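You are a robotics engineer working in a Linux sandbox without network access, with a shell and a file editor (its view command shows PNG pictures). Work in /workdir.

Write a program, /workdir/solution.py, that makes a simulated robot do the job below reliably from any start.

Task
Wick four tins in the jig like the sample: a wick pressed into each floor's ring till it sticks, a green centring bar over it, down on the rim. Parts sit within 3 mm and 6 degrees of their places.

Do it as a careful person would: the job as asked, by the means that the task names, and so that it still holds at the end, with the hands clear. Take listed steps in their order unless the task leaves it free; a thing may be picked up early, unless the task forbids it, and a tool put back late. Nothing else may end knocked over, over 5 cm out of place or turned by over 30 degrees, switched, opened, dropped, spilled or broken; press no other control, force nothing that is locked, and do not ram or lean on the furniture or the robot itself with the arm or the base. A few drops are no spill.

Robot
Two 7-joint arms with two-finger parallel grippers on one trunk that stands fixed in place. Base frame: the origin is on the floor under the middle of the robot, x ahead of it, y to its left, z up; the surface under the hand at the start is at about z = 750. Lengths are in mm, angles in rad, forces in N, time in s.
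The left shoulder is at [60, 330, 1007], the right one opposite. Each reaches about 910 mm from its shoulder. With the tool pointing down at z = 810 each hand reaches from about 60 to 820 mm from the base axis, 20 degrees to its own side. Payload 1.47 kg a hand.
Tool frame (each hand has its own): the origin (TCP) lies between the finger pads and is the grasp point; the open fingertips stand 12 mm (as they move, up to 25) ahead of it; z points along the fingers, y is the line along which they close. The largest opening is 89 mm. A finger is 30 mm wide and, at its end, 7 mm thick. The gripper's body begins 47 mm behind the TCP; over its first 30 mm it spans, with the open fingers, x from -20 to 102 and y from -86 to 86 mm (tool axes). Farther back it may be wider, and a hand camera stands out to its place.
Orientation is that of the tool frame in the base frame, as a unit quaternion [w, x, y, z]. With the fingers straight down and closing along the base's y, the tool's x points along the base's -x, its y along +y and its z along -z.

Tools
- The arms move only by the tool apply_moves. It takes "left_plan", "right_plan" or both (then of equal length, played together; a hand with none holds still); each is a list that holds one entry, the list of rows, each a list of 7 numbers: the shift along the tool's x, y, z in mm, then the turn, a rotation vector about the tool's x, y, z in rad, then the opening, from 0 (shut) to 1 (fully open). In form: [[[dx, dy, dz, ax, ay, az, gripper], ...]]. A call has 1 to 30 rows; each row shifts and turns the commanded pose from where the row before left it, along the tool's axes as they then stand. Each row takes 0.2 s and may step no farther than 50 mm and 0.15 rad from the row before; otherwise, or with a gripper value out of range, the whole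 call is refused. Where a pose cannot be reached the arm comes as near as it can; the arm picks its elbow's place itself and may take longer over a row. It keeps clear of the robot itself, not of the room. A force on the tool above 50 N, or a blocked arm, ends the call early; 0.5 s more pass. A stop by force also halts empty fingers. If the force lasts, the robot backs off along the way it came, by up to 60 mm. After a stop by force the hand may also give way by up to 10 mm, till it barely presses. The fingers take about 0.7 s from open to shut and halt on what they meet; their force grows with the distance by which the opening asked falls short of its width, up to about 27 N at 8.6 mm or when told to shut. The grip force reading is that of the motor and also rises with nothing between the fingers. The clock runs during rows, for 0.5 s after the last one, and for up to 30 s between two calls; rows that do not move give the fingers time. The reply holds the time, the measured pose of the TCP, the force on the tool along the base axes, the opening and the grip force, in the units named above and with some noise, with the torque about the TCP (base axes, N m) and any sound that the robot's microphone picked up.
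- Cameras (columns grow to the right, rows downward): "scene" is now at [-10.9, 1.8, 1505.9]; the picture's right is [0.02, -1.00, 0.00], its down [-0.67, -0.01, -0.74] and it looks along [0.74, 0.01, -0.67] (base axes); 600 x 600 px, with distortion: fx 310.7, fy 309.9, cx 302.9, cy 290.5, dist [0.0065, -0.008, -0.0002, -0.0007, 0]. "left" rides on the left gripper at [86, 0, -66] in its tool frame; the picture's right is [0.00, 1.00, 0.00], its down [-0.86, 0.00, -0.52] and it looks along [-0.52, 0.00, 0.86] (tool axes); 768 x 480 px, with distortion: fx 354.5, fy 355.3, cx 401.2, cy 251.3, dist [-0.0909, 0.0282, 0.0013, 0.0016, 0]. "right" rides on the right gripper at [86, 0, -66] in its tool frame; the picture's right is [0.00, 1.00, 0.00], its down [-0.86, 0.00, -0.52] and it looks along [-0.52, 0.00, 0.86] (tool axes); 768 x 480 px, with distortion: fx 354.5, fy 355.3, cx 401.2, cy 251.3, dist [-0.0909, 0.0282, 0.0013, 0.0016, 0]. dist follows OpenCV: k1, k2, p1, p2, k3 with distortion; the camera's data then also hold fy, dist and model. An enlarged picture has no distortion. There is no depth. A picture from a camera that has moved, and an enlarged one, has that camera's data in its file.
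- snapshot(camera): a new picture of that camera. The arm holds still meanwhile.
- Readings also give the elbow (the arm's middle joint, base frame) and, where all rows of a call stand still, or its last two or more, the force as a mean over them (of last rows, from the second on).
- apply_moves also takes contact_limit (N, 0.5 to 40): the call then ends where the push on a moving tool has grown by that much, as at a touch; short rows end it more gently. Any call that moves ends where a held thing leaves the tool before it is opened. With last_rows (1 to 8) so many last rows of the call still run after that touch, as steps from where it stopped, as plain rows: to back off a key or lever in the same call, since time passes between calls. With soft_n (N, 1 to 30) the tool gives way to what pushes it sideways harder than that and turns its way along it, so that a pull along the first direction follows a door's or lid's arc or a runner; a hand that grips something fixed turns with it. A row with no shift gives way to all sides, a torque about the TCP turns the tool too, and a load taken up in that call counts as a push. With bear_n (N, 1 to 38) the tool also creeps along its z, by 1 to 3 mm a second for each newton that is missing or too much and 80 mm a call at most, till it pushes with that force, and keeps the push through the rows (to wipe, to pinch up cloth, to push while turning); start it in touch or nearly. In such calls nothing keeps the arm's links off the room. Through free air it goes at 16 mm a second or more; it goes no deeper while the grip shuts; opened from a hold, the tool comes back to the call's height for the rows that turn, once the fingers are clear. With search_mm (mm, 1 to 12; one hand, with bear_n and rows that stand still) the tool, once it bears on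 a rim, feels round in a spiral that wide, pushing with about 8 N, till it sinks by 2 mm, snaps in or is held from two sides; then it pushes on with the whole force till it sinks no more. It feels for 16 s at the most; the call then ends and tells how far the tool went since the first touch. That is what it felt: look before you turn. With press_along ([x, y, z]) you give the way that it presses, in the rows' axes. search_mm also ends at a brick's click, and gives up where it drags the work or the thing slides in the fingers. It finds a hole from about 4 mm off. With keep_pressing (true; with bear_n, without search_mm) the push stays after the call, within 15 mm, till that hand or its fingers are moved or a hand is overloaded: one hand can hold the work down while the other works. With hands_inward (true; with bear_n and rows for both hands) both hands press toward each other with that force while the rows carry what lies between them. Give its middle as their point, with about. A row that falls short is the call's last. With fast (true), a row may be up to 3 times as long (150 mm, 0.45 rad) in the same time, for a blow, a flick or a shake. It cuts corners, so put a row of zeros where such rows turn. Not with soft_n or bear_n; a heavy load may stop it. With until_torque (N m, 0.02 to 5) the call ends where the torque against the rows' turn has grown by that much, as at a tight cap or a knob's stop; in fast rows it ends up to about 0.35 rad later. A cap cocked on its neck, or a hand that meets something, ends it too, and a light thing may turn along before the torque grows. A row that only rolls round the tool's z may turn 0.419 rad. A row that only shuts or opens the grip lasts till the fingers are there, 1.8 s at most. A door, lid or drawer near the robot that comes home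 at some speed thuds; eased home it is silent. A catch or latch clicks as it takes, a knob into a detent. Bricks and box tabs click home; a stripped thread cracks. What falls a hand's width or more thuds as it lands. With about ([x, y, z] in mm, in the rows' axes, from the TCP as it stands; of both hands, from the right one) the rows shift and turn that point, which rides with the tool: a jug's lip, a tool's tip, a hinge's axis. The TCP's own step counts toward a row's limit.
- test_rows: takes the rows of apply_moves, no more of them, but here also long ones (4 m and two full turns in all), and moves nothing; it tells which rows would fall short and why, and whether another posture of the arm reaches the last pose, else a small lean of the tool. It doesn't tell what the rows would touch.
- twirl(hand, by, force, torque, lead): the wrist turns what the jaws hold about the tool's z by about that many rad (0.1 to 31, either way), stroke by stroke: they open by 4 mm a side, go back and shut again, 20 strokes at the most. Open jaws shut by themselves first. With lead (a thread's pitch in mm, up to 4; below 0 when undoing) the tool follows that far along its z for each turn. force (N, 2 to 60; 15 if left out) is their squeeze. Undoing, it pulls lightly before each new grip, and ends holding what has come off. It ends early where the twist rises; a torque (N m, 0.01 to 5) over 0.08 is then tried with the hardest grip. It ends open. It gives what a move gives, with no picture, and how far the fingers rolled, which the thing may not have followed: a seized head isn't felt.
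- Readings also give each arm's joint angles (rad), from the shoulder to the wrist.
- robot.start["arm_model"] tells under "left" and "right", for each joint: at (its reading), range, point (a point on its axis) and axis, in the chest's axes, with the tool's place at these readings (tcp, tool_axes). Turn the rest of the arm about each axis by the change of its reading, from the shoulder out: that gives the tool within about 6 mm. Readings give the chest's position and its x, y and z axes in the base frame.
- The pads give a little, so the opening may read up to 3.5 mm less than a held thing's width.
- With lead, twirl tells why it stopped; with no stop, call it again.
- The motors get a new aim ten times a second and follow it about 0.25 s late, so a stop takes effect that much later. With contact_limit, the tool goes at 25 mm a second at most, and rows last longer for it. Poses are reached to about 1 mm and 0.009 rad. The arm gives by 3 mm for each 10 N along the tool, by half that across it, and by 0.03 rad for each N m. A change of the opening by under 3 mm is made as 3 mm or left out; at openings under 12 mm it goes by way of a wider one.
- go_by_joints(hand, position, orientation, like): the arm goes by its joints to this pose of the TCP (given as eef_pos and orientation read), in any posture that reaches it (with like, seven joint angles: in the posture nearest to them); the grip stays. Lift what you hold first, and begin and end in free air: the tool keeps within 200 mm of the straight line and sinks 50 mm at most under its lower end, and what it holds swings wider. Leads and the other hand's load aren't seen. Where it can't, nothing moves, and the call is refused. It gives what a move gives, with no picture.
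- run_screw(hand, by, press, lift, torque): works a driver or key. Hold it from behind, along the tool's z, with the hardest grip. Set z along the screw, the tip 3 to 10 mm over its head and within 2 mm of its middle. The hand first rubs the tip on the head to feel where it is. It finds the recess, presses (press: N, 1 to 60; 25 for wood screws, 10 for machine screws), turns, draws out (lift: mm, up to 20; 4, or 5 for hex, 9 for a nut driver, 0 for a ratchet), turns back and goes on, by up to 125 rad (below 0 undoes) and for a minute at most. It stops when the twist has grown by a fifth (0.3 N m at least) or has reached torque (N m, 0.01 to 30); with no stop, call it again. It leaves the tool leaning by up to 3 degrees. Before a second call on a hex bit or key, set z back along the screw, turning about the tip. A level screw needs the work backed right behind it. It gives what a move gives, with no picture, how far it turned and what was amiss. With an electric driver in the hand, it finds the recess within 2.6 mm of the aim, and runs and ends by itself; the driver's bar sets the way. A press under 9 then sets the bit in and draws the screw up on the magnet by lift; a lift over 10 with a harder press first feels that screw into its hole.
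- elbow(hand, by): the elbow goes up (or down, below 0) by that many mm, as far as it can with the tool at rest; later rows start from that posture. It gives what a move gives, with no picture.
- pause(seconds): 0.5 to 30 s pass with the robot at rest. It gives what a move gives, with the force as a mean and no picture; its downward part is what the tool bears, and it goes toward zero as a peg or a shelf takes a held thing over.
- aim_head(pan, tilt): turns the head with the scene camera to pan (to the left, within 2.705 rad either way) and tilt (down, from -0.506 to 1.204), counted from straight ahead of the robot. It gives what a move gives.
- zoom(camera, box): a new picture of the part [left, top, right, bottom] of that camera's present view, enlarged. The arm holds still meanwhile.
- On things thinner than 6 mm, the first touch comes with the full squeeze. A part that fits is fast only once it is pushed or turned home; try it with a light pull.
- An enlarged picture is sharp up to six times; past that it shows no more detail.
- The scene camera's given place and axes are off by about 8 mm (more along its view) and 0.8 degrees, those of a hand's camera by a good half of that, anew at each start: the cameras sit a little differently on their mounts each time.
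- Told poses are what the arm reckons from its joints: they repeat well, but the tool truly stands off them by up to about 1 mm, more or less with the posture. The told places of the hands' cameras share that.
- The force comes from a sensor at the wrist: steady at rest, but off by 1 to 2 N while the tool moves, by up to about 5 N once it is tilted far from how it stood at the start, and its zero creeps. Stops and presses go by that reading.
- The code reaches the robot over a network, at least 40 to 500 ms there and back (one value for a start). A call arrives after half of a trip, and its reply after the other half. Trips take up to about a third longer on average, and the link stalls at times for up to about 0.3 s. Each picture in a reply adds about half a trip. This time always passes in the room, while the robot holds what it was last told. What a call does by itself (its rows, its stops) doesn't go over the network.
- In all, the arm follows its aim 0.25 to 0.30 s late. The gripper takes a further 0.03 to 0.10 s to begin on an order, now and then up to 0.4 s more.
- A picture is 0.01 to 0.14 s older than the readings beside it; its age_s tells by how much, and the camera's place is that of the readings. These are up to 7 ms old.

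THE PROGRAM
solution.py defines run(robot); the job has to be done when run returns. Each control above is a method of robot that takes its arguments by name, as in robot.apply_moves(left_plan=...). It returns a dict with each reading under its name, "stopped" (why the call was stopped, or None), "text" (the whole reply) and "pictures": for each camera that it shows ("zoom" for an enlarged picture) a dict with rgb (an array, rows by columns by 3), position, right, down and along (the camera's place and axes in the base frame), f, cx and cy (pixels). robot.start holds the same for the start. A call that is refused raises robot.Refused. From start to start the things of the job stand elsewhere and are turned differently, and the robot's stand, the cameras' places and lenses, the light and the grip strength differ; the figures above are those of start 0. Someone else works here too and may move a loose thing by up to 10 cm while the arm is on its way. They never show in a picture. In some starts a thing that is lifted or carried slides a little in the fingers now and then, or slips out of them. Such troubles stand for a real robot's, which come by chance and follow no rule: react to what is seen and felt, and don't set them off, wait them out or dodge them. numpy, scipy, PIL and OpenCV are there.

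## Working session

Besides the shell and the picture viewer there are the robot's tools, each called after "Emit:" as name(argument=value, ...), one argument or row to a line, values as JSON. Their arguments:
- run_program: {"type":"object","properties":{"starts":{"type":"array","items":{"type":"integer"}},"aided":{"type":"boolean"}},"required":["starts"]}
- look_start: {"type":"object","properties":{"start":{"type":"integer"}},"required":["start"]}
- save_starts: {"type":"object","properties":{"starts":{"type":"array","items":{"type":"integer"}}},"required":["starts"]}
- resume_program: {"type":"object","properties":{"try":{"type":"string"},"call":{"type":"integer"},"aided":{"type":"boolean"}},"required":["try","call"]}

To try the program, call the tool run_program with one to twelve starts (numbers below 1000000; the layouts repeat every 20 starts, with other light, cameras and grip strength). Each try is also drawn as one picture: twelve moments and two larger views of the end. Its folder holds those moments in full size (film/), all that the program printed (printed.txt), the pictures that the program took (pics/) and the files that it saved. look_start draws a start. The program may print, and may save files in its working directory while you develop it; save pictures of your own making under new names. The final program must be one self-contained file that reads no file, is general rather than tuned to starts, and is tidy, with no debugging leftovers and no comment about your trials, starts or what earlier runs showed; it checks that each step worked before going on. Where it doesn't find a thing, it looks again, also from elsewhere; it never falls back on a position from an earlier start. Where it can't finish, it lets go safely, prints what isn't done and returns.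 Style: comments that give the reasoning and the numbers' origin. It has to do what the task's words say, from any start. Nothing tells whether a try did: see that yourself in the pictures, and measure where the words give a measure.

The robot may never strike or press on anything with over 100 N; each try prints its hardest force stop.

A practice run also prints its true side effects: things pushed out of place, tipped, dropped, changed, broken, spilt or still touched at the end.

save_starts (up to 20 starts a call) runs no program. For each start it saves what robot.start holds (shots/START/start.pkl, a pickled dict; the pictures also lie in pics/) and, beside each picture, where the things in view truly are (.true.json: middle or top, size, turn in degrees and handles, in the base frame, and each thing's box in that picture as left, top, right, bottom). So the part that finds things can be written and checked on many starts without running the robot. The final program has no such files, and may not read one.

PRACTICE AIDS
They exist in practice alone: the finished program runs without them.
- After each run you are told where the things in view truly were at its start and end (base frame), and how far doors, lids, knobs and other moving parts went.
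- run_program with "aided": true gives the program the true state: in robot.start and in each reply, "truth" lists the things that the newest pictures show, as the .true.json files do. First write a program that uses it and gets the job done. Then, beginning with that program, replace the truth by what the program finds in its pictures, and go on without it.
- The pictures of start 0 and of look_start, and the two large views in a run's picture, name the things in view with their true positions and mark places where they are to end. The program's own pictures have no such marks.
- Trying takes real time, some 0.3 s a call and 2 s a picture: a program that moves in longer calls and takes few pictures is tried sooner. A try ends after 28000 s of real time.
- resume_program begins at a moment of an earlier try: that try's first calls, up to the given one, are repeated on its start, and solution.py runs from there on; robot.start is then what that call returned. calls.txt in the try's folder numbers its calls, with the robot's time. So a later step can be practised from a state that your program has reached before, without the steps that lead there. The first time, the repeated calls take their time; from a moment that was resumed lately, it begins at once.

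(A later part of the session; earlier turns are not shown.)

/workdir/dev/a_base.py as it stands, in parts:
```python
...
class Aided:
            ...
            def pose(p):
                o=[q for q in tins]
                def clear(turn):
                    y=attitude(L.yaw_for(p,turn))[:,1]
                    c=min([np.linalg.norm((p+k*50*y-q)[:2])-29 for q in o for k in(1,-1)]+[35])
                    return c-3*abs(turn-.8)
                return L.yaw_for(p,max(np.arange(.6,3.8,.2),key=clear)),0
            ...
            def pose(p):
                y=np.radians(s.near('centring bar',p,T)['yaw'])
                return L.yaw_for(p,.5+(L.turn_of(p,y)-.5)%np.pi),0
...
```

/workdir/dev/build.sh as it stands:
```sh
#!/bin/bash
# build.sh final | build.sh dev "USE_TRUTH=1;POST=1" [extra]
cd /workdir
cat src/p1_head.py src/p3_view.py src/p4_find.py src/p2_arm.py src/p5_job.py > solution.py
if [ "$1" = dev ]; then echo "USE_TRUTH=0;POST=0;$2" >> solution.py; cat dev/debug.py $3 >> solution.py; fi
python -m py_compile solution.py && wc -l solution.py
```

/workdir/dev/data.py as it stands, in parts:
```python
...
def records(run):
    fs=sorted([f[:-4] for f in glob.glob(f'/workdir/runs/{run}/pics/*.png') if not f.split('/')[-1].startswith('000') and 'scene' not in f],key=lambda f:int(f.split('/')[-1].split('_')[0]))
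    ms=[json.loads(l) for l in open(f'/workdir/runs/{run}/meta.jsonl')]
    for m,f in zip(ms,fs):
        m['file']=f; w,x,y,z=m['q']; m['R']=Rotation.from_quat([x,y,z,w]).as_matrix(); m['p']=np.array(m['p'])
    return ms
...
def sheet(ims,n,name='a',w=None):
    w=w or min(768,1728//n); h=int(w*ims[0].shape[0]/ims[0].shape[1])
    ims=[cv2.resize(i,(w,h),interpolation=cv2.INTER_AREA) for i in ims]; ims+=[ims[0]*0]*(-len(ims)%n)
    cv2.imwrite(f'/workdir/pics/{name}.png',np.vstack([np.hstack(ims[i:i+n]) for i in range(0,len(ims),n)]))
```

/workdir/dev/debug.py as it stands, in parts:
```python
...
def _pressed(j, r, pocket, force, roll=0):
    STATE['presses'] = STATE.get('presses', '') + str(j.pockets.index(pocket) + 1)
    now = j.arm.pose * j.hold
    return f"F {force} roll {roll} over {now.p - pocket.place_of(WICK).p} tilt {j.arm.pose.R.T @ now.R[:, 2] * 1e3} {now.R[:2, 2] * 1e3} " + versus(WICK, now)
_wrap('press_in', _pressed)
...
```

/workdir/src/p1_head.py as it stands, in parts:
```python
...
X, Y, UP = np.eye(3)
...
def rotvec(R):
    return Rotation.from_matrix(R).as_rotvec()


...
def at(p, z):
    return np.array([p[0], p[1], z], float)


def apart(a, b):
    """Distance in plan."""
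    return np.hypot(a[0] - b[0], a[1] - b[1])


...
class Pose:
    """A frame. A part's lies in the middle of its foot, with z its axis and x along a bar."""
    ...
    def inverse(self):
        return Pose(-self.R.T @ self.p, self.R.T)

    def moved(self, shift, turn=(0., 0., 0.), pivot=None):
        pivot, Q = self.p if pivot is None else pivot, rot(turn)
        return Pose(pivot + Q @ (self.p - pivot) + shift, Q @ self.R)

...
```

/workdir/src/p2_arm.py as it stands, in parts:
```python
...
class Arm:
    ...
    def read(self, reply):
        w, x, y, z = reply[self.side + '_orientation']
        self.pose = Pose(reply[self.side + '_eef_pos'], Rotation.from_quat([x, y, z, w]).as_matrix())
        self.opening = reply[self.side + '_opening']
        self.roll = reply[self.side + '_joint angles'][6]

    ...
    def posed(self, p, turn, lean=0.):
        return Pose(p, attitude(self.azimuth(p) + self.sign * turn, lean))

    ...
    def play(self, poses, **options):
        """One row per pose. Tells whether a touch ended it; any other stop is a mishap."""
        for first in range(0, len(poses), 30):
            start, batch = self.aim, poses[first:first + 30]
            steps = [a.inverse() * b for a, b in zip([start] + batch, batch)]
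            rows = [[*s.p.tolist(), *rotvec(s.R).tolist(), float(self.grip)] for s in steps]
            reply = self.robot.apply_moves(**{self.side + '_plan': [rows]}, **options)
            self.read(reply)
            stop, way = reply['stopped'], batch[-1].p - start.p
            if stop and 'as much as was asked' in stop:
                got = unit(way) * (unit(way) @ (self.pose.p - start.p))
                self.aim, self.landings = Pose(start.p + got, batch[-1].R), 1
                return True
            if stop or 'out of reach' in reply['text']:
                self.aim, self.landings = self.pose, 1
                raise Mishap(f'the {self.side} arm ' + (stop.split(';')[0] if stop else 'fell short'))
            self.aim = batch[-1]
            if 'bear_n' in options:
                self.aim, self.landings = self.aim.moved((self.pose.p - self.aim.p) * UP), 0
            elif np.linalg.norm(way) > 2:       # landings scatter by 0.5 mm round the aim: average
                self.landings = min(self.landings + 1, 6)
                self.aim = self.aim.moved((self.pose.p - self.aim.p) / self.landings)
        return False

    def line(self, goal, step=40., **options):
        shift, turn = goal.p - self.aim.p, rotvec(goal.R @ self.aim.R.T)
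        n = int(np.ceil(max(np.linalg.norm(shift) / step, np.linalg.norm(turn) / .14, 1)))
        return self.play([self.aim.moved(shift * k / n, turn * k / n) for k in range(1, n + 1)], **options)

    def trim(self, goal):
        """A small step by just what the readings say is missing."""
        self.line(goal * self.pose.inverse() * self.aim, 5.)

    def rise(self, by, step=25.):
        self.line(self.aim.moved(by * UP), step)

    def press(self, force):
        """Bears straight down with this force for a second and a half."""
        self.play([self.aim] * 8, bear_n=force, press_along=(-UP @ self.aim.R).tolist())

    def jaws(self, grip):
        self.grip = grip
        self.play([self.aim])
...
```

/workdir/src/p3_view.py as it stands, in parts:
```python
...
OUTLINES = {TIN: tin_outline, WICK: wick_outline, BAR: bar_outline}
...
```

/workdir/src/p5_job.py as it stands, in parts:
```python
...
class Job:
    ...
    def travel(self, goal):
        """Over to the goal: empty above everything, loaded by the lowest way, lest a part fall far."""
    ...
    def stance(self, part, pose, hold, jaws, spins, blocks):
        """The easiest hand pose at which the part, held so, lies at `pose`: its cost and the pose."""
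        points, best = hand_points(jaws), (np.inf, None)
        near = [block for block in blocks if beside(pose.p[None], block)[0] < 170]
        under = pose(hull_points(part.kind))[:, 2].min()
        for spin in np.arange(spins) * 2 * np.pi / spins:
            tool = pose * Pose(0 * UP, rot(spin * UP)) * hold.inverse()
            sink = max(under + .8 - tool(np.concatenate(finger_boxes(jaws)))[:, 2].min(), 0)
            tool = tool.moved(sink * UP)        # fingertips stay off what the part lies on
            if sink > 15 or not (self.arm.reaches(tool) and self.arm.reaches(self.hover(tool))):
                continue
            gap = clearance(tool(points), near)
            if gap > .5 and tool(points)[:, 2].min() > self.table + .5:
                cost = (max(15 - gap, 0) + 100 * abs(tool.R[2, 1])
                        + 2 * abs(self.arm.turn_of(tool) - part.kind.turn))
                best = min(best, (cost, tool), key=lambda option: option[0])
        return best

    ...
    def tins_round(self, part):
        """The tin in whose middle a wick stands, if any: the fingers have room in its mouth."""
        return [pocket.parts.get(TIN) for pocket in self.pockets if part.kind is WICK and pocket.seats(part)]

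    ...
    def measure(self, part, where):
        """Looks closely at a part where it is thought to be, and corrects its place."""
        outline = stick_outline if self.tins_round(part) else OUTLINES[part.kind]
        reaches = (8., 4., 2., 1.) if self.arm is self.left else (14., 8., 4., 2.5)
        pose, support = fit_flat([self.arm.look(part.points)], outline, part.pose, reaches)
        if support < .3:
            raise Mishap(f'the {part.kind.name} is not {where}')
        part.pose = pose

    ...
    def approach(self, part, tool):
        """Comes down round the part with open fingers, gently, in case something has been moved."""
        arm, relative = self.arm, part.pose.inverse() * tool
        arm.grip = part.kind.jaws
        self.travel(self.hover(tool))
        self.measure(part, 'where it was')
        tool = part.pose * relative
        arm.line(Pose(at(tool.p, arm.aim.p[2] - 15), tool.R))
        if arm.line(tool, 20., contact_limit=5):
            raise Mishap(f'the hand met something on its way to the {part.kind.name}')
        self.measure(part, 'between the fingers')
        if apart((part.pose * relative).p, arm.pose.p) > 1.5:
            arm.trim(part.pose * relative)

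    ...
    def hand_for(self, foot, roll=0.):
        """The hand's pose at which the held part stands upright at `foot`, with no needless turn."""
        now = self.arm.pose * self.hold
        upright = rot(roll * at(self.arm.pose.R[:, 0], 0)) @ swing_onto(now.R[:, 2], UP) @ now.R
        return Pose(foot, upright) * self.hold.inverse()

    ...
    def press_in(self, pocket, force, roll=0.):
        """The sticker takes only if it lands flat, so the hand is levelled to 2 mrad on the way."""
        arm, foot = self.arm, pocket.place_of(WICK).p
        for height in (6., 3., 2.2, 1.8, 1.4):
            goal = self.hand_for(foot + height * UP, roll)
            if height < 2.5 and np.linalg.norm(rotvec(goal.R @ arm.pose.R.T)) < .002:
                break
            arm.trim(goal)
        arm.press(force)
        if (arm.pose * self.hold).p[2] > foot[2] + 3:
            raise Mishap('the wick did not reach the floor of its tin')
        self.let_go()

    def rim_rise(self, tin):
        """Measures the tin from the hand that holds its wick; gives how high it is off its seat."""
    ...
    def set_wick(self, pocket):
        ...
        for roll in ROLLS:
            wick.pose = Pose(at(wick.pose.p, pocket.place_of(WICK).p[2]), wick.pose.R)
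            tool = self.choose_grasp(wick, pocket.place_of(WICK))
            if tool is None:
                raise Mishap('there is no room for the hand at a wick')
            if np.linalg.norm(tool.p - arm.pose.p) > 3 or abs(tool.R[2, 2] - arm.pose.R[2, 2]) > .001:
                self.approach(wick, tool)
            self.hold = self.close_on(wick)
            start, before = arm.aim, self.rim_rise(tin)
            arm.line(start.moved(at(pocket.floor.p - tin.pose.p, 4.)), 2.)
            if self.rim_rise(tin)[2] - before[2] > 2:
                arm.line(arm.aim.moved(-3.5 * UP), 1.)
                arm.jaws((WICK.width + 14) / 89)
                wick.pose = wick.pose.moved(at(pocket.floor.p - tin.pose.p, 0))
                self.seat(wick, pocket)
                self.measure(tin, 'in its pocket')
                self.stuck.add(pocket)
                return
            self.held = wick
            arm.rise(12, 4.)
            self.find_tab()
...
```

```bash
cd /workdir; python - <<'E'
p='/workdir/src/p2_arm.py'; s=open(p).read()
a=s.index("    def trim(self"); b=s.index("    def rise(")
s=s[:a]+'''    def settle(self, goal):
        """Lands exactly. The arm ignores an error under 1 mm and 8 mrad, so the last step is larger."""
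        aside = goal.moved(2.5 * UP, .02 * goal.R[:, 0])
        self.play(self.steps(aside, 10.) + [goal])
        self.aim = self.aim.moved(0, rotvec(self.pose.R @ goal.R.T) / 2)

'''+s[b:]
a=s.index("    def line(self"); b=s.index("    def settle(")
s=s[:a]+'''    def steps(self, goal, step):
        shift, turn = goal.p - self.aim.p, rotvec(goal.R @ self.aim.R.T)
        n = int(np.ceil(max(np.linalg.norm(shift) / step, np.linalg.norm(turn) / .14, 1)))
        return [self.aim.moved(shift * k / n, turn * k / n) for k in range(1, n + 1)]

    def line(self, goal, step=40., **options):
        return self.play(self.steps(goal, step), **options)

'''+s[b:]
s=s.replace('''            if 'bear_n' in options:
                self.aim, self.landings = self.aim.moved((self.pose.p - self.aim.p) * UP), 0
            elif np.linalg.norm(way) > 2:   ''','''            if np.linalg.norm(way) > 2:     ''')
s=s.replace('''press_along=(-UP @ self.aim.R).tolist())
''','''press_along=(-UP @ self.aim.R).tolist())
        sunk = self.pose.p[2] - .4 * force      # the commanded pose stays as deep as the arm gave
        self.aim, self.landings = Pose(at(self.aim.p, sunk), self.aim.R), 1
''')
open(p,'w').write(s)
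p='/workdir/src/p5_job.py'; s=open(p).read()
s=s.replace("arm.trim(","arm.settle(")
s=s.replace('''        for height in (6., 3., 2.2, 1.8, 1.4):
            goal = self.hand_for(foot + height * UP, roll)
            if height < 2.5 and np.linalg.norm(rotvec(goal.R @ arm.pose.R.T)) < .002:
                break
            arm.settle(goal)
''','''        for _ in range(4):
            goal = self.hand_for(foot + 2 * UP, roll)
            arm.settle(goal)
            if np.linalg.norm(rotvec(goal.R @ arm.pose.R.T)[:2]) < .002 and apart(goal.p, arm.pose.p) < .6:
                break
''')
s=s.replace('''            start, before = arm.aim, self.rim_rise(tin)
            arm.line(start.moved(at(pocket.floor.p - tin.pose.p, 4.)), 2.)
            if self.rim_rise(tin)[2] - before[2] > 2:
                arm.line(arm.aim.moved(-3.5 * UP), 1.)
''','''            start, before = arm.pose.p, self.rim_rise(tin)
            free = start + at(pocket.floor.p - tin.pose.p - before, 0)      # clear of the pocket's wall
            arm.line(Pose(free + 4.5 * UP, arm.aim.R))
            lifted = arm.pose.p[2] - start[2]
            if lifted > 2.5 and self.rim_rise(tin)[2] - before[2] > lifted / 2:
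                arm.line(Pose(at(arm.aim.p, start[2] + .4), arm.aim.R))
''')
s=s.replace('''        outline = stick_outline if self.tins_round(part) else OUTLINES[part.kind]
        reaches = (8., 4., 2., 1.) if''','''        outline = OUTLINES[part.kind]
        reaches = (4., 2., 1.) if''')
s=s.replace('''        self.measure(part, 'between the fingers')
''','''        if not self.tins_round(part):           # from here a tin's wall hides the tab
            self.measure(part, 'between the fingers')
''')
s=s.replace("max(15 - gap, 0)","max(10 - gap, 0)")
open(p,'w').write(s)
E
cat > dev/x1.py <<'E'
def run(robot):
    job = Job(robot); a = job.left; rng=np.random.default_rng(0)
    for p in ([560,190,900.],[470,90,900.],[680,100,880.]):
        base = a.posed(np.array(p), .8); job.travel(base)
        for k in range(6):
            g=base.moved([*rng.normal(0,.7,2),-10*(k%3>0)],[*rng.normal(0,.002,2),0]); a.settle(g); e=g.inverse()*a.pose
            print(e.p,(rotvec(e.R)*1e3).round(0),end=' | ')
        print()
E
dev/build.sh dev "" dev/x1.py
```

```text
1215 solution.py
```

Emit:
run_program(
  starts=[19],
  aided=true,
)

```text
start 19: the program ran to its end; ended at 25 s after 21 calls; force stops 0; side effects: none; picture: runs/031_start19/film.png
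truly, at the start (base frame, mm): wicking jig middle [515.0, 140.0, 761.0], turned -90.0 degrees; candle tin middle [331.0, 216.0, 771.0], turned -157.0 degrees; tabbed wick middle [523.0, -27.0, 796.0], turned -89.0 degrees; centring bar middle [369.0, 104.0, 758.0], turned 113.0 degrees; candle tin middle [489.0, 405.0, 771.0], turned -144.0 degrees; tabbed wick middle [524.0, -65.0, 796.0], turned -89.0 degrees; centring bar middle [365.0, -165.0, 758.0], turned 75.0 degrees; candle tin middle [482.0, 306.0, 771.0], turned -73.0 degrees; tabbed wick middle [524.0, -103.0, 796.0], turned -89.0 degrees; centring bar middle [427.0, -119.0, 758.0], turned 73.0 degrees; candle tin middle [393.0, 401.0, 771.0], turned 89.0 degrees; tabbed wick middle [525.0, -141.0, 796.0], turned -89.0 degrees; centring bar middle [404.0, -32.0, 758.0], turned 156.0 degrees; wick plate middle [521.0, -84.0, 754.0], turned -89.0 degrees; sample board middle [735.0, 157.0, 793.0], turned -94.0 degrees; metal sheet middle [729.0, -138.0, 751.0], turned -93.0 degrees
truly, at the end (base frame, mm): wicking jig middle [515.0, 140.0, 761.0], turned -90.0 degrees; candle tin middle [331.0, 216.0, 771.0], turned -157.0 degrees; tabbed wick middle [523.0, -27.0, 796.0], turned -89.0 degrees; centring bar middle [369.0, 104.0, 758.0], turned 113.0 degrees; candle tin middle [489.0, 405.0, 771.0], turned -144.0 degrees; tabbed wick middle [524.0, -65.0, 796.0], turned -89.0 degrees; centring bar middle [365.0, -165.0, 758.0], turned 75.0 degrees; candle tin middle [482.0, 306.0, 771.0], turned -73.0 degrees; tabbed wick middle [524.0, -103.0, 796.0], turned -89.0 degrees; centring bar middle [427.0, -119.0, 758.0], turned 73.0 degrees; candle tin middle [393.0, 401.0, 771.0], turned 89.0 degrees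; tabbed wick middle [525.0, -141.0, 796.0], turned -89.0 degrees; centring bar middle [404.0, -32.0, 758.0], turned 156.0 degrees; sample board middle [735.0, 157.0, 793.0], turned -94.0 degrees; spray button middle [825.0, 206.0, 854.0], slid to -0.0 (shut 0.0, open 4.0); scent strip middle [833.0, 51.0, 783.0], turned -120.0 degrees
truly, parts that move: spray button slides from 0 (shut) to 4 (open) mm: -0 at the start, -0 to -0 on the way, -0 at the end
[ 0.4 -0.3 -0.1] [ 2. -3.  1.] | [ 0.5 -0.5  0.3] [-2.  2.  3.] | [0.4 0.5 0.1] [ 3. -2. -1.] | [-0.6 -0.3 -1. ] [-5.  1. -1.] | [ 0.1  0.3 -0.1] [ 6. -2. -1.] | [-0.4 -0.4 -0. ] [-3.  0. -1.] | 
[-0.5  0.5 -0.7] [ 0. -0. -0.] | [-0.2  0.2 -0. ] [ 0. -2. -0.] | [-0.   0.3 -0.4] [-0.  5. -0.] | [ 0.3 -0.  -0.4] [ 3. -4. -0.] | [ 0.1 -0.  -0.2] [-1. -3.  2.] | [-0.1 -0.2 -0.8] [1. 1. 4.] | 
[ 0.5 -0.4  1.1] [-8.  7. -3.] | [0.1 0.1 0.4] [ 2. -3. -3.] | [-0.5  0.1  0.6] [-0. -1.  3.] | [-0.2  0.5 -0.1] [3. 0. 3.] | [-0.1 -0.3  0.6] [-2. -2. -3.] | [-0.6 -0.3  0.5] [-1.  5. -1.] |
```

```bash
cd /workdir; python - <<'E'
p='/workdir/src/p2_arm.py'; s=open(p).read()
s=s.replace("rotvec(self.pose.R @ goal.R.T) / 2)","rotvec(self.pose.R @ goal.R.T) / 5)")
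s=s.replace('"""Lands exactly. The arm ignores an error under 1 mm and 8 mrad, so the last step is larger."""','"""The arm ignores an error under 1 mm and 8 mrad, so it lands better from a larger step."""')
open(p,'w').write(s)
p='/workdir/src/p5_job.py'; s=open(p).read()
s=s.replace('''        for _ in range(4):
            goal = self.hand_for(foot + 2 * UP, roll)
            arm.settle(goal)
            if np.linalg.norm(rotvec(goal.R @ arm.pose.R.T)[:2]) < .002 and apart(goal.p, arm.pose.p) < .6:
                break
''','''        goal = self.hand_for(foot + 2 * UP, roll)
        for _ in range(10):
            arm.settle(goal)
            now = arm.pose * self.hold
            if np.linalg.norm(rotvec(goal.R @ arm.pose.R.T)[:2]) < .0025 and apart(now.p, foot) < .7:
                break
''')
open(p,'w').write(s)
p='/workdir/dev/debug.py'; s=open(p).read()
s=s.replace('''tilt {j.arm.pose.R.T @ now.R[:, 2] * 1e3} {now.R[:2, 2] * 1e3} "''','''tilt {(j.arm.pose.R.T @ at(now.R[:, 2], 0))[:2] * 1e3} "''')
open(p,'w').write(s)
E
dev/build.sh dev "USE_TRUTH=1;POST=1"
```

```text
1208 solution.py
```

Emit:
run_program(
  starts=[19,10,2],
  aided=true,
)

```text
start 19: the program ran to its end; ended at 723 s after 572 calls; force stops 0; side effects: none; picture: runs/032_start19/film.png
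truly, at the start (base frame, mm): wicking jig middle [515.0, 140.0, 761.0], turned -90.0 degrees; candle tin middle [331.0, 216.0, 771.0], turned -157.0 degrees; tabbed wick middle [523.0, -27.0, 796.0], turned -89.0 degrees; centring bar middle [369.0, 104.0, 758.0], turned 113.0 degrees; candle tin middle [489.0, 405.0, 771.0], turned -144.0 degrees; tabbed wick middle [524.0, -65.0, 796.0], turned -89.0 degrees; centring bar middle [365.0, -165.0, 758.0], turned 75.0 degrees; candle tin middle [482.0, 306.0, 771.0], turned -73.0 degrees; tabbed wick middle [524.0, -103.0, 796.0], turned -89.0 degrees; centring bar middle [427.0, -119.0, 758.0], turned 73.0 degrees; candle tin middle [393.0, 401.0, 771.0], turned 89.0 degrees; tabbed wick middle [525.0, -141.0, 796.0], turned -89.0 degrees; centring bar middle [404.0, -32.0, 758.0], turned 156.0 degrees; wick plate middle [521.0, -84.0, 754.0], turned -89.0 degrees; sample board middle [735.0, 157.0, 793.0], turned -94.0 degrees; metal sheet middle [729.0, -138.0, 751.0], turned -93.0 degrees
truly, at the end (base frame, mm): wicking jig middle [515.0, 140.0, 761.0], turned -90.0 degrees; candle tin middle [562.0, 187.0, 783.0], turned -149.0 degrees; centring bar middle [564.0, 187.0, 806.0], turned 89.0 degrees; candle tin middle [467.0, 92.0, 783.0], turned 179.0 degrees; tabbed wick middle [468.0, 187.0, 803.0], turned -132.0 degrees; centring bar middle [468.0, 92.0, 806.0], turned 89.0 degrees; candle tin middle [467.0, 187.0, 783.0], turned -89.0 degrees; tabbed wick middle [563.0, 93.0, 803.0], turned -140.0 degrees; centring bar middle [564.0, 92.0, 806.0], turned 89.0 degrees; candle tin middle [563.0, 92.0, 783.0], turned 60.0 degrees; tabbed wick middle [467.0, 92.0, 803.0], turned -71.0 degrees; centring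 bar middle [468.0, 187.0, 806.0], turned -92.0 degrees; sample board middle [735.0, 157.0, 793.0], turned -94.0 degrees; spray button middle [825.0, 206.0, 854.0], slid to -0.0 (shut 0.0, open 4.0); spray head middle [825.0, 206.0, 801.0], turned -50.0 degrees; spray bottle middle [825.0, 206.0, 790.0], turned -50.0 degrees
truly, parts that move: spray button slides from 0 (shut) to 4 (open) mm: -0 at the start, -0 to -0 on the way, -0 at the end
Looking again, since the bar did not go down.
Looking again, since the bar is not between the fingers.
Looking again, since the bar did not go down.
Looking again, since the bar did not go down.
Looking again, since the fingers missed the tin.
All four tins are wicked.
presses 11122233443 t 716.8 cpu 9
Traceback (most recent call last):
  File "solution.py", line 1206, in run
    if POST: print('bonds', post_mortem(job))
                            ~~~~~~~~~~~^^^^^
  File "solution.py", line 1194, in post_mortem
    job.travel(tool.moved(15 * UP)); STATE['tag'] = 'pm'; arm.trim(tool); arm.jaws(0.)
                                                          ^^^^^^^^
AttributeError: 'Arm' object has no attribute 'trim'

start 10: the program ran to its end; ended at 531 s after 347 calls; force stops 0; side effects: none; picture: runs/032_start10/film.png
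truly, at the start (base frame, mm): wicking jig middle [663.0, 172.0, 761.0], turned -90.0 degrees; candle tin middle [509.0, 311.0, 771.0], turned 92.0 degrees; tabbed wick middle [690.0, -58.0, 796.0], turned -87.0 degrees; centring bar middle [590.0, -11.0, 758.0], turned -54.0 degrees; candle tin middle [637.0, 472.0, 771.0], turned 149.0 degrees; tabbed wick middle [692.0, -96.0, 796.0], turned -87.0 degrees; centring bar middle [531.0, -88.0, 758.0], turned 17.0 degrees; candle tin middle [510.0, 30.0, 771.0], turned 172.0 degrees; tabbed wick middle [693.0, -134.0, 796.0], turned -87.0 degrees; centring bar middle [537.0, -211.0, 758.0], turned 176.0 degrees; candle tin middle [500.0, 187.0, 771.0], turned -25.0 degrees; tabbed wick middle [695.0, -172.0, 796.0], turned -87.0 degrees; centring bar middle [686.0, -259.0, 758.0], turned 16.0 degrees; wick plate middle [690.0, -116.0, 754.0], turned -87.0 degrees
truly, at the end (base frame, mm): wicking jig middle [663.0, 172.0, 761.0], turned -90.0 degrees; candle tin middle [616.0, 219.0, 783.0], turned 82.0 degrees; tabbed wick middle [710.0, 219.0, 803.0], turned -32.0 degrees; centring bar middle [710.0, 220.0, 806.0], turned -89.0 degrees; candle tin middle [616.0, 123.0, 783.0], turned 115.0 degrees; tabbed wick middle [617.0, 219.0, 803.0], turned -44.0 degrees; centring bar middle [616.0, 219.0, 806.0], turned 80.0 degrees; candle tin middle [711.0, 124.0, 783.0], turned -169.0 degrees; tabbed wick middle [711.0, 124.0, 803.0], turned -43.0 degrees; centring bar middle [537.0, -211.0, 758.0], turned 176.0 degrees; candle tin middle [709.0, 219.0, 783.0], turned -14.0 degrees; tabbed wick middle [628.0, 128.0, 794.0], turned -30.0 degrees; centring bar middle [686.0, -259.0, 758.0], turned 16.0 degrees;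 wick plate middle [689.0, -117.0, 754.0], turned -87.0 degrees; metal sheet middle [879.0, -188.0, 751.0], turned -93.0 degrees; candle jar middle [939.0, -101.0, 798.0], turned -20.0 degrees
truly, parts that move: spray button slides from 0 (shut) to 4 (open) mm: -0 at the start, -0 to -0 on the way, -0 at the end
Looking again, since the tin did not go down.
Looking again, since the fingers missed the wick.
Looking again, since the bar is not in its place.
Looking again, since the left arm fell short.
(';')[0] if stop else 'fell short'))
<run_path>.Mishap: the left arm fell short

During handling of the above exception, another exception occurred:

Traceback (most recent call last):
  File "solution.py", line 1204, in run
    job.work(); job.report()
    ~~~~~~~~^^
  File "solution.py", line 1092, in work
    self.free_hand()
    ~~~~~~~~~~~~~~^^
  File "solution.py", line 1152, in g
    try: r = f(self, *a, **k)
             ~^^^^^^^^^^^^^^^
  File "solution.py", line 1072, in free_hand
    arm.line(self.hover(arm.aim), 20.)
    ~~~~~~~~^^^^^^^^^^^^^^^^^^^^^^^^^^
  File "solution.py", line 551, in line
    return self.play(self.steps(goal, step), **options)
           ~~~~~~~~~^^^^^^^^^^^^^^^^^^^^^^^^^^^^^^^^^^^
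  File "solution.py", line 538, in play
    raise Mishap(f'the {self.side} arm ' + (stop.split(';')[0] if stop else 'fell short'))
<run_path>.Mishap: the left arm fell short

start 2: the program ran to its end; ended at 505 s after 403 calls; force stops 0; side effects: none; picture: runs/032_start2/film.png
truly, at the start (base frame, mm): wicking jig middle [572.0, 201.0, 761.0], turned -92.0 degrees; candle tin middle [584.0, 506.0, 771.0], turned -136.0 degrees; tabbed wick middle [690.0, -3.0, 796.0], turned -96.0 degrees; centring bar middle [598.0, -72.0, 758.0], turned 97.0 degrees; candle tin middle [610.0, 391.0, 771.0], turned -38.0 degrees; tabbed wick middle [687.0, -41.0, 796.0], turned -96.0 degrees; centring bar middle [513.0, -78.0, 758.0], turned 25.0 degrees; candle tin middle [495.0, 359.0, 771.0], turned -10.0 degrees; tabbed wick middle [683.0, -78.0, 796.0], turned -96.0 degrees; centring bar middle [468.0, 32.0, 758.0], turned -94.0 degrees; candle tin middle [696.0, 530.0, 771.0], turned 116.0 degrees; tabbed wick middle [679.0, -116.0, 796.0], turned -96.0 degrees; centring bar middle [555.0, 9.0, 758.0], turned -8.0 degrees; wick plate middle [682.0, -59.0, 754.0], turned -96.0 degrees
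truly, at the end (base frame, mm): wicking jig middle [572.0, 201.0, 761.0], turned -92.0 degrees; candle tin middle [618.0, 153.0, 783.0], turned -171.0 degrees; centring bar middle [598.0, -72.0, 758.0], turned 97.0 degrees; candle tin middle [526.0, 249.0, 783.0], turned -56.0 degrees; tabbed wick middle [527.0, 249.0, 803.0], turned -52.0 degrees; centring bar middle [617.0, 153.0, 806.0], turned 88.0 degrees; candle tin middle [622.0, 247.0, 783.0], turned -25.0 degrees; tabbed wick middle [618.0, 153.0, 803.0], turned -62.0 degrees; centring bar middle [526.0, 249.0, 806.0], turned -92.0 degrees; candle tin middle [523.0, 154.0, 783.0], turned 78.0 degrees; tabbed wick middle [540.0, 166.0, 799.0], turned -61.0 degrees; centring bar middle [623.0, 248.0, 806.0], turned 88.0 degrees; wick plate middle [681.0, -60.0, 754.0], turned -95.0 degrees; record card middle [848.0, 514.0, 751.0], turned -88.0 degrees; scent strip middle [983.0, 101.0, 783.0], turned -120.0 degrees; candle jar middle [939.0, -1.0, 798.0], turned -20.0 degrees
truly, parts that move: spray button slides from 0 (shut) to 4 (open) mm: -0 at the start, -0 to -0 on the way, -0 at the end
Looking again, since the fingers missed the wick.
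Looking again, since the bar is not between the fingers.
Not done: wick 4, bar 4
presses 11222334 t 498.9 cpu 7
Traceback (most recent call last):
  File "solution.py", line 1206, in run
    if POST: print('bonds', post_mortem(job))
                            ~~~~~~~~~~~^^^^^
  File "solution.py", line 1194, in post_mortem
    job.travel(tool.moved(15 * UP)); STATE['tag'] = 'pm'; arm.trim(tool); arm.jaws(0.)
                                                          ^^^^^^^^
AttributeError: 'Arm' object has no attribute 'trim'
```

```bash
cd /workdir; sed -i 's/arm.trim(/arm.settle(/' dev/debug.py; for r in 032_start19 032_start10 032_start2; do echo == $r; grep -E "^press_in|^!! [a-z_]+( [a-z ]+)?:.*|^lower|^set_wick" runs/$r/log.txt | grep -v "^!! set_" | sed 's/\[wick.*err/err/; s/([0-9.]*s)//' | cut -c1-150; done
```

```text
== 032_start19
lower : over [-0.2  0.3  0.3]
lower : over [0.6 0.5 0.1]
lower : over [ 0.1 -0.  -0.1]
lower : over [0.8 0.2 0.3]
press_in : F 6.0 roll 0 over [ 0.3 -0.3 -0.6] tilt [-2.1 -1.9] err [ 1.   1.4 -1.8] truetilt 0]
press_in : F 1.5 roll 0.0 over [-0.  -0.1 -1.3] tilt [ 0.  -1.9] err [ 0.8  1.2 -2.5] truetilt 0]
press_in : F 1.5 roll 0.0 over [ 0.1 -0.2  0.1] tilt [-0.5  0. ] err [ 0.3  1.3 -1.1] truetilt 0]
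set_wick : 
press_in : F 6.0 roll 0 over [ 0.5 -0.7 -0.5] tilt [ 1.7 -4.2] err [ 1.5  0.6 -1.7] truetilt 0]
press_in : F 1.5 roll 0.0 over [ 0.  -0.3 -0.3] tilt [-1.  -0.4] err [ 1.2  0.6 -1.5] truetilt 0]
press_in : F 1.5 roll 0.0 over [ 0.1 -0.2  0. ] tilt [-1.9 -0.9] err [ 0.5  0.7 -1.2] truetilt 0]
set_wick : 
press_in : F 6.0 roll 0 over [ 0.2 -0.2 -0.2] tilt [-0.5 -1.6] err [ 1.2  0.9 -1.4] truetilt 0]
press_in : F 1.5 roll 0.0 over [-0.2 -0.1 -1.6] tilt [-2.3  0. ] err [ 2.   1.9 -2.8] truetilt 0]
set_wick : 
press_in : F 6.0 roll 0 over [ 0.7 -0.2 -3.4] tilt [ 0.5 -1.2] err [ 3.1  2.5 -4.7] truetilt 0]
press_in : F 1.5 roll 0.0 over [-0.   0.2 -1.5] tilt [ 2.  -0.9] err [ 0.9  0.5 -2.7] truetilt 0]
set_wick : 
lower : over [ 0.3 -0.5 -0.2]
!! lower: the bar did not go down x=[-0.   -0.35  1.05  0.02] sup=1.00
lower : over [0.3 0.6 1.8]
lower : over [ 0.  -0.   1.1]
!! measure bar between the fingers: the bar is not between the fingers x=[ 0.23 -0.07  0.01] sup=0.01
!! lower: the bar did not go down x=[ 0.79 -0.11 -0.62  0.01] sup=1.00
lower : over [-0.  -0.2 -0.1]
lower : over [ 0.2 -0.6  0.1]
lower : over [ 0.5 -0.6 -0.5]
!! lower: the bar did not go down x=[ 0.58 -0.17 -0.38  0.01] sup=0.95
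lower : over [-0.2 -0.6  0.1]
lower : over [-0.2 -0.1  0. ]
press_in : F 6.0 roll 0 over [ 0.3 -0.5 -0.2] tilt [-0.4 -1. ] err [ 0.7  0.7 -1.4] truetilt 0]
set_wick : 
lower : over [ 0.8 -0.5 -0.3]
lower : over [ 1.7 -0.   1. ]
== 032_start10
lower : over [0.5 0.6 0.4]
lower : over [0.5 0.1 0.2]
lower : over [ 0.3 -0.3  0.4]
!! lower: the tin did not go down x=[-0.21 -0.55 -0.07 -0.  ] sup=0.96
lower : over [-0.4 -0.4 -0.3]
lower : over [0.1 0.2 0.1]
press_in : F 6.0 roll 0 over [ 0.9 -0.7  0.1] tilt [4.5 2.2] err [-0.6 -1.1 -1.1] truetilt 0]
press_in : F 1.5 roll 0.0 over [-0.   0.4 -0.5] tilt [ 1.9 -0. ] err [ 0.1 -0.1 -1.7] truetilt 0]
press_in : F 1.5 roll 0.0 over [-0.4  0.3 -0.8] tilt [-1.9 -0.7] err [-1.1 -0.1 -2. ] truetilt 0]
set_wick : 
press_in : F 6.0 roll 0 over [ 1.5  0.4 -3.5] tilt [ 2.2 -2.2] err [ 2.  -0.1 -4.7] truetilt 1]
press_in : F 1.5 roll 0.0 over [-0.2 -0.5  0. ] tilt [-0.5  1.4] err [-0.4 -1.6 -1.2] truetilt 0]
set_wick : 
press_in : F 6.0 roll 0 over [ 0.3 -0.1 -0.8] tilt [ 1.5 -1.5] err [ 0.5 -0.2 -2. ] truetilt 0]
press_in : F 1.5 roll 0.0 over [ 0.4  0.2 -0.7] tilt [1.4 0.5] err [-0.3 -0.9 -1.9] truetilt 0]
set_wick : 
press_in : F 6.0 roll 0 over [ 0.4 -0.3 -2.1] tilt [-0.1  2.6] err [-18.9  -9.    0.7] truetilt 40]
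lower : over [ 0.2 -0.1  0.1]
lower : over [ 0.6 -0.  -0.3]
!! measure bar in its place: the bar is not in its place x=[-0.54 -0.34  0.01] sup=0.03
!! free_hand: the left arm fell short x=[-0.54 -0.34  0.01] sup=0.03
== 032_start2
lower : over [-0.1  0.1  0.3]
lower : over [ 0.2  0.1 -0.1]
lower : over [ 0.3 -0.6 -0.1]
lower : over [ 0.2 -0.1 -0.4]
press_in : F 6.0 roll 0 over [ 0.9 -0.8 -0.8] tilt [ 1.3 -2.5] err [ 0.5  0.8 -1.3] truetilt 0]
press_in : F 1.5 roll 0.0 over [ 0.6  0.1 -1.2] tilt [-0.   1.9] err [ 0.2  0.2 -1.7] truetilt 0]
set_wick : 
press_in : F 6.0 roll 0 over [ 1.4  0.1 -4.2] tilt [-1.9  0.7] err [ 2.1  1.4 -4.7] truetilt 0]
press_in : F 1.5 roll 0.0 over [ 0.7 -0.6  0.3] tilt [2.5 1.3] err [-0.1 -0.1 -0.2] truetilt 0]
press_in : F 1.5 roll 0.0 over [ 0.4 -0.1 -0.5] tilt [ 1.3 -2.5] err [ 0.   0.3 -1. ] truetilt 0]
set_wick : 
press_in : F 6.0 roll 0 over [ 1.4  0.1 -4.2] tilt [-0.2 -3. ] err [ 3.1  1.  -4.7] truetilt 0]
press_in : F 1.5 roll 0.0 over [-0.1  0.1 -1. ] tilt [-1.9 -1. ] err [ 0.3  0.2 -1.5] truetilt 0]
set_wick : 
press_in : F 6.0 roll 0 over [ 0.6 -1.1 -3.3] tilt [ 0.7 -0.1] err [-16.1 -12.2   0.3] truetilt 40]
!! measure bar between the fingers: the bar is not between the fingers x=[-0.98  0.74 -0.02] sup=0.04
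lower : over [ 0.4 -0.2 -0.2]
lower : over [ 0.4 -0.1  0.1]
lower : over [ 0.  -0.2  0.3]
```

```bash
cd /workdir; grep -B7 -E "^!! (lower|measure|set_tin: the fing)" runs/032_start19/log.txt | sed 's/([0-9.]*s)//' | cut -c1-190 | grep -v PIC | head -60; echo; grep -B9 -E "^!! (lower|measure)" runs/032_start10/log.txt | sed 's/([0-9.]*s)//' | cut -c1-190 | grep -v PIC; tail -n 32 runs/032_start10/log.txt | head -8 | cut -c1-260
```

```text
    #293 l t=345.6 n=24 at=[468.7, 188.6, 878.5] F=[0.2, 0.7, -0.2] op=18.2 J7=-1.236  
check_hold : [bar [469.1 189.  844.9] tilt 0.8 err [ 0.1  1.1 -0.1] truetilt 0] x=[-0.   -0.35  1.05  0.02] sup=1.00
    #295 l t=346.7 n=2 at=[468.9, 187.1, 879.7] F=[0.5, 0.2, -0.1] op=18.2 J7=-1.229  
    #296 l t=349.3 n=10 at=[468.5, 188.1, 855.1] F=[0.2, 0.6, 0.0] op=18.2 J7=-1.304 {'contact_limit': 3} 
    #297 l t=350.6 n=4 at=[468.5, 188.1, 839.5] F=[0.3, 0.3, 0.3] op=18.2 J7=-1.342 {'contact_limit': 3} 
    #298 l t=352.4 n=12 at=[469.3, 188.4, 837.1] F=[0.0, 0.0, 1.1] op=18.2 J7=-1.351 {'contact_limit': 3} stopped in row 6 (left hand): the force on the tool changed by as much as was asked;
!! lower: the bar did not go down x=[-0.   -0.35  1.05  0.02] sup=1.00
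--
choose_grasp bar : [ 427.  -119.   780.8] turn 2.16 lean 0.00
    #338 l t=410.2 n=11 at=[426.6, -118.7, 879.0] F=[-0.4, 0.4, 0.7] op=44.6 J7=-0.571  
measure bar where it was : [bar [ 427.8 -117.6  748.8] tilt 0.0 err [ 0.8  1.4 -1.2] truetilt 0] x=[ 0.79  1.4  -0.01] sup=0.83
    #340 l t=411.1 n=1 at=[427.6, -118.0, 864.8] F=[-0.2, 0.2, 0.5] op=44.6 J7=-0.571  
    #341 l t=415.0 n=5 at=[426.9, -117.4, 780.8] F=[0.0, 0.7, 0.2] op=44.6 J7=-0.506 {'contact_limit': 5} 
!! measure bar between the fingers: the bar is not between the fingers x=[ 0.23 -0.07  0.01] sup=0.01
--
    #365 l t=445.6 n=1 at=[467.6, 186.5, 878.1] F=[0.4, 0.5, -0.2] op=18.2 J7=-1.237  
check_hold : [bar [467.5 186.9 845.9] tilt 0.3 err [ 0.5  1.9 -1.1] truetilt 0] x=[ 0.79 -0.11 -0.62  0.01] sup=1.00
    #367 l t=446.7 n=2 at=[468.0, 186.5, 877.8] F=[0.0, 0.1, 0.0] op=18.2 J7=-1.236  
    #368 l t=449.3 n=10 at=[467.4, 186.5, 853.4] F=[0.3, 0.4, 0.1] op=18.2 J7=-1.306 {'contact_limit': 3} 
    #369 l t=450.7 n=4 at=[467.4, 186.3, 837.4] F=[0.1, 0.3, 0.0] op=18.2 J7=-1.365 {'contact_limit': 3} 
    #370 l t=452.4 n=11 at=[467.8, 186.2, 834.8] F=[0.0, 0.8, 0.3] op=18.2 J7=-1.375 {'contact_limit': 3} stopped in row 6 (left hand): the force on the tool changed by as much as was asked;
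!! lower: the bar did not go down x=[ 0.79 -0.11 -0.62  0.01] sup=1.00
--
    #433 l t=538.9 n=10 at=[562.0, 91.2, 877.7] F=[0.1, 0.4, 0.1] op=18.2 J7=-1.408  
check_hold : [bar [562.   90.8 846.2] tilt 0.1 err [-0.   1.8 -0.8] truetilt 0] x=[ 0.58 -0.17 -0.38  0.01] sup=0.95
    #435 l t=540.0 n=2 at=[562.3, 91.6, 876.8] F=[0.0, 0.8, -0.3] op=18.2 J7=-1.407  
    #436 l t=542.6 n=10 at=[562.0, 91.5, 853.1] F=[-0.1, 0.7, -0.2] op=18.2 J7=-1.431 {'contact_limit': 3} 
    #437 l t=544.0 n=4 at=[562.3, 92.1, 836.8] F=[0.1, 0.6, 0.3] op=18.2 J7=-1.45 {'contact_limit': 3} 
    #438 l t=545.8 n=11 at=[562.6, 91.5, 834.1] F=[-0.2, 0.6, 0.5] op=18.2 J7=-1.452 {'contact_limit': 3} stopped in row 6 (left hand): the force on the tool changed by as much as was asked;
!! lower: the bar did not go down x=[ 0.58 -0.17 -0.38  0.01] sup=0.95
--
measure tin where it was : [tin [468.1 188.3 760.8] tilt 0.0 err [ 1.1  2.3 -1.2] truetilt 0] x=[ 1.15  2.29 -0.  ] sup=0.67
    #464 l t=581.5 n=1 at=[468.9, 188.9, 864.6] F=[-0.2, 0.2, 0.0] op=88.8 J7=-2.293  
    #465 l t=584.4 n=3 at=[467.5, 188.8, 806.7] F=[-0.1, 0.6, 0.4] op=88.8 J7=-2.452 {'contact_limit': 5} 
measure tin between the fingers : [tin [468.8 187.9 760.8] tilt 0.0 err [ 1.8  1.9 -1.2] truetilt 0] x=[ 0.6  -0.43 -0.  ] sup=0.52
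    #467 l t=585.5 n=2 at=[468.7, 188.0, 807.0] F=[0.2, 0.8, -0.1] op=88.8 J7=-2.464  
    #468 l t=587.2 n=1 at=[468.8, 187.9, 807.3] F=[-0.1, 0.7, 0.0] op=73.6 J7=-2.463  
!! set_tin: the fingers missed the tin x=[ 0.6  -0.43 -0.  ] sup=0.52

measure tin between the fingers : [tin [636.9 471.4 748.8] tilt 0.0 err [-0.1 -0.6 -1.2] truetilt 0] x=[-0.07  0.63 -0.  ] sup=0.99
    #81 l t=142.5 n=1 at=[637.3, 470.8, 794.6] F=[-0.3, -0.1, 0.0] op=58.0 J7=-2.035  
    #82 l t=143.6 n=1 at=[636.7, 471.4, 807.7] F=[-0.7, 0.0, -0.1] op=58.0 J7=-2.046  
    #83 l t=148.8 n=18 at=[616.0, 124.0, 830.3] F=[-0.5, -0.2, 0.1] op=58.0 J7=-2.059  
    #84 l t=150.0 n=1 at=[614.9, 123.6, 823.2] F=[-0.6, -0.2, -0.2] op=58.0 J7=-2.054  
check_hold : [tin [615.3 123.8 777.4] tilt 0.1 err [-0.8 -0.3 -1.6] truetilt 0] x=[-0.21 -0.55 -0.07 -0.  ] sup=0.96
    #86 l t=152.4 n=2 at=[615.6, 122.1, 822.2] F=[-0.5, -0.1, -0.1] op=58.0 J7=-2.053  
    #87 l t=155.0 n=12 at=[615.8, 122.5, 813.5] F=[-0.6, -0.1, -0.3] op=58.0 J7=-2.047 {'contact_limit': 3} stopped in row 9 (left hand): the force on the tool changed by as much as was aske
!! lower: the tin did not go down x=[-0.21 -0.55 -0.07 -0.  ] sup=0.96
--
check_hold : [bar [615.3 217.6 846.2] tilt 0.1 err [ 0.3 -1.4 -1.8] truetilt 0] x=[-0.08  0.14 -1.01  0.01] sup=0.95
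    #324 l t=492.7 n=2 at=[615.2, 217.1, 877.8] F=[-0.4, -0.1, 0.8] op=18.0 J7=-0.967  
    #325 l t=495.5 n=10 at=[615.1, 217.3, 853.2] F=[-0.5, 0.2, 0.6] op=18.0 J7=-0.949 {'contact_limit': 3} 
    #326 l t=497.1 n=4 at=[615.4, 217.0, 837.1] F=[-0.4, 0.0, 0.6] op=18.0 J7=-0.937 {'contact_limit': 3} 
    #327 l t=500.1 n=11 at=[615.6, 217.1, 827.9] F=[-0.7, 0.2, 3.2] op=18.0 J7=-0.93 {'contact_limit': 3} 
lower : over [ 0.6 -0.  -0.3]
    #328 l t=501.3 n=1 at=[615.3, 217.1, 826.4] F=[-0.7, 0.2, 0.5] op=31.3 J7=-0.929  
    #329 l t=502.7 n=3 at=[614.8, 217.1, 878.4] F=[-0.3, 0.6, 0.4] op=31.3 J7=-0.963  
!! measure bar in its place: the bar is not in its place x=[-0.54 -0.34  0.01] sup=0.03
  File "solution.py", line 853, in approach
    self.travel(self.hover(tool))
    ~~~~~~~~~~~^^^^^^^^^^^^^^^^^^
  File "solution.py", line 704, in travel
    arm.play(poses[1:])
    ~~~~~~~~^^^^^^^^^^^
  File "solution.py", line 538, in play
    raise Mishap(f'the {self.side} arm ' + (stop.split(';')[0] if stop else 'fell short'))
```

```bash
cd /workdir; grep -B3 -A1 "out of reach" runs/032_start10/log.txt | cut -c1-330 | head -12; grep -A40 "^!! measure bar between" runs/032_start19/log.txt | grep -A3 loose | cut -c1-120; cat > /tmp/t.py <<'E'
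exec(open('/workdir/dev/h.py').read())
ms=records('032_start19'); ims=[]
for m in [m for m in ms if m['tag']=='check_hold' and 15<m['opening']<20][:3]+[m for m in records('032_start10') if m['tag']=='measure bar in its place']+[m for m in records('032_start2') if m['tag']=='measure bar between the fingers'][:1]:
    ims.append(cv2.imread(m['file']+'.png'))
sheet(ims,3)
E
python /tmp/t.py
```

```text
         [tin [711.  124.  760.8] tilt 0.0 err [ 0.   0.  -1.2] truetilt 0] [wick [711.  124.  763.8] tilt 0.0 err [ 0.   0.  -1.2] truetilt 0]
         [tin [616.  123.  760.8] tilt 0.0 err [ 0.   0.  -1.2] truetilt 0]
choose_grasp bar (0.0s): [ 535.2 -210.9  780.7] turn 0.78 lean 0.10
    #346 l t=529.4 n=21 at=[561.3, -181.9, 878.1] F=[-0.1, -0.2, 0.9] op=43.9 J7=-1.635   left hand out of reach, approached as far as the arm can: row 14 (row 14: joint 3 at its end (1 is at the shoulder); short by 3.0 mm and 0.07 rad)
!! set_bar: the left arm fell short x=[-0.54 -0.34  0.01] sup=0.03
    #347 l t=530.5 n=3 at=[560.6, -181.0, 886.6] F=[-0.2, -0.1, 1.0] op=43.9 J7=-1.611   left hand out of reach, approached as far as the arm can: row 1 (row 1: the arm is stretched; short by 9.0 mm and 0.0 rad)
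!! free_hand: the left arm fell short x=[-0.54 -0.34  0.01] sup=0.03
  loose [bar [ 365.  -165.   748.8] tilt 0.0 err [ 0.   0.  -1.2] truetilt 0]
        [bar [408.  -34.  748.8] tilt 0.0 err [ 0.   0.  -1.2] truetilt 0]
        [bar [467.  186.  796.8] tilt 0.0 err [ 0.   0.  -1.2] truetilt 0]
  seated [tin [562.  187.  760.8] tilt 0.0 err [ 0.   0.  -1.2] truetilt 0] [wick [563.  188.  763.8] tilt 0.0 err [ 0. 
```

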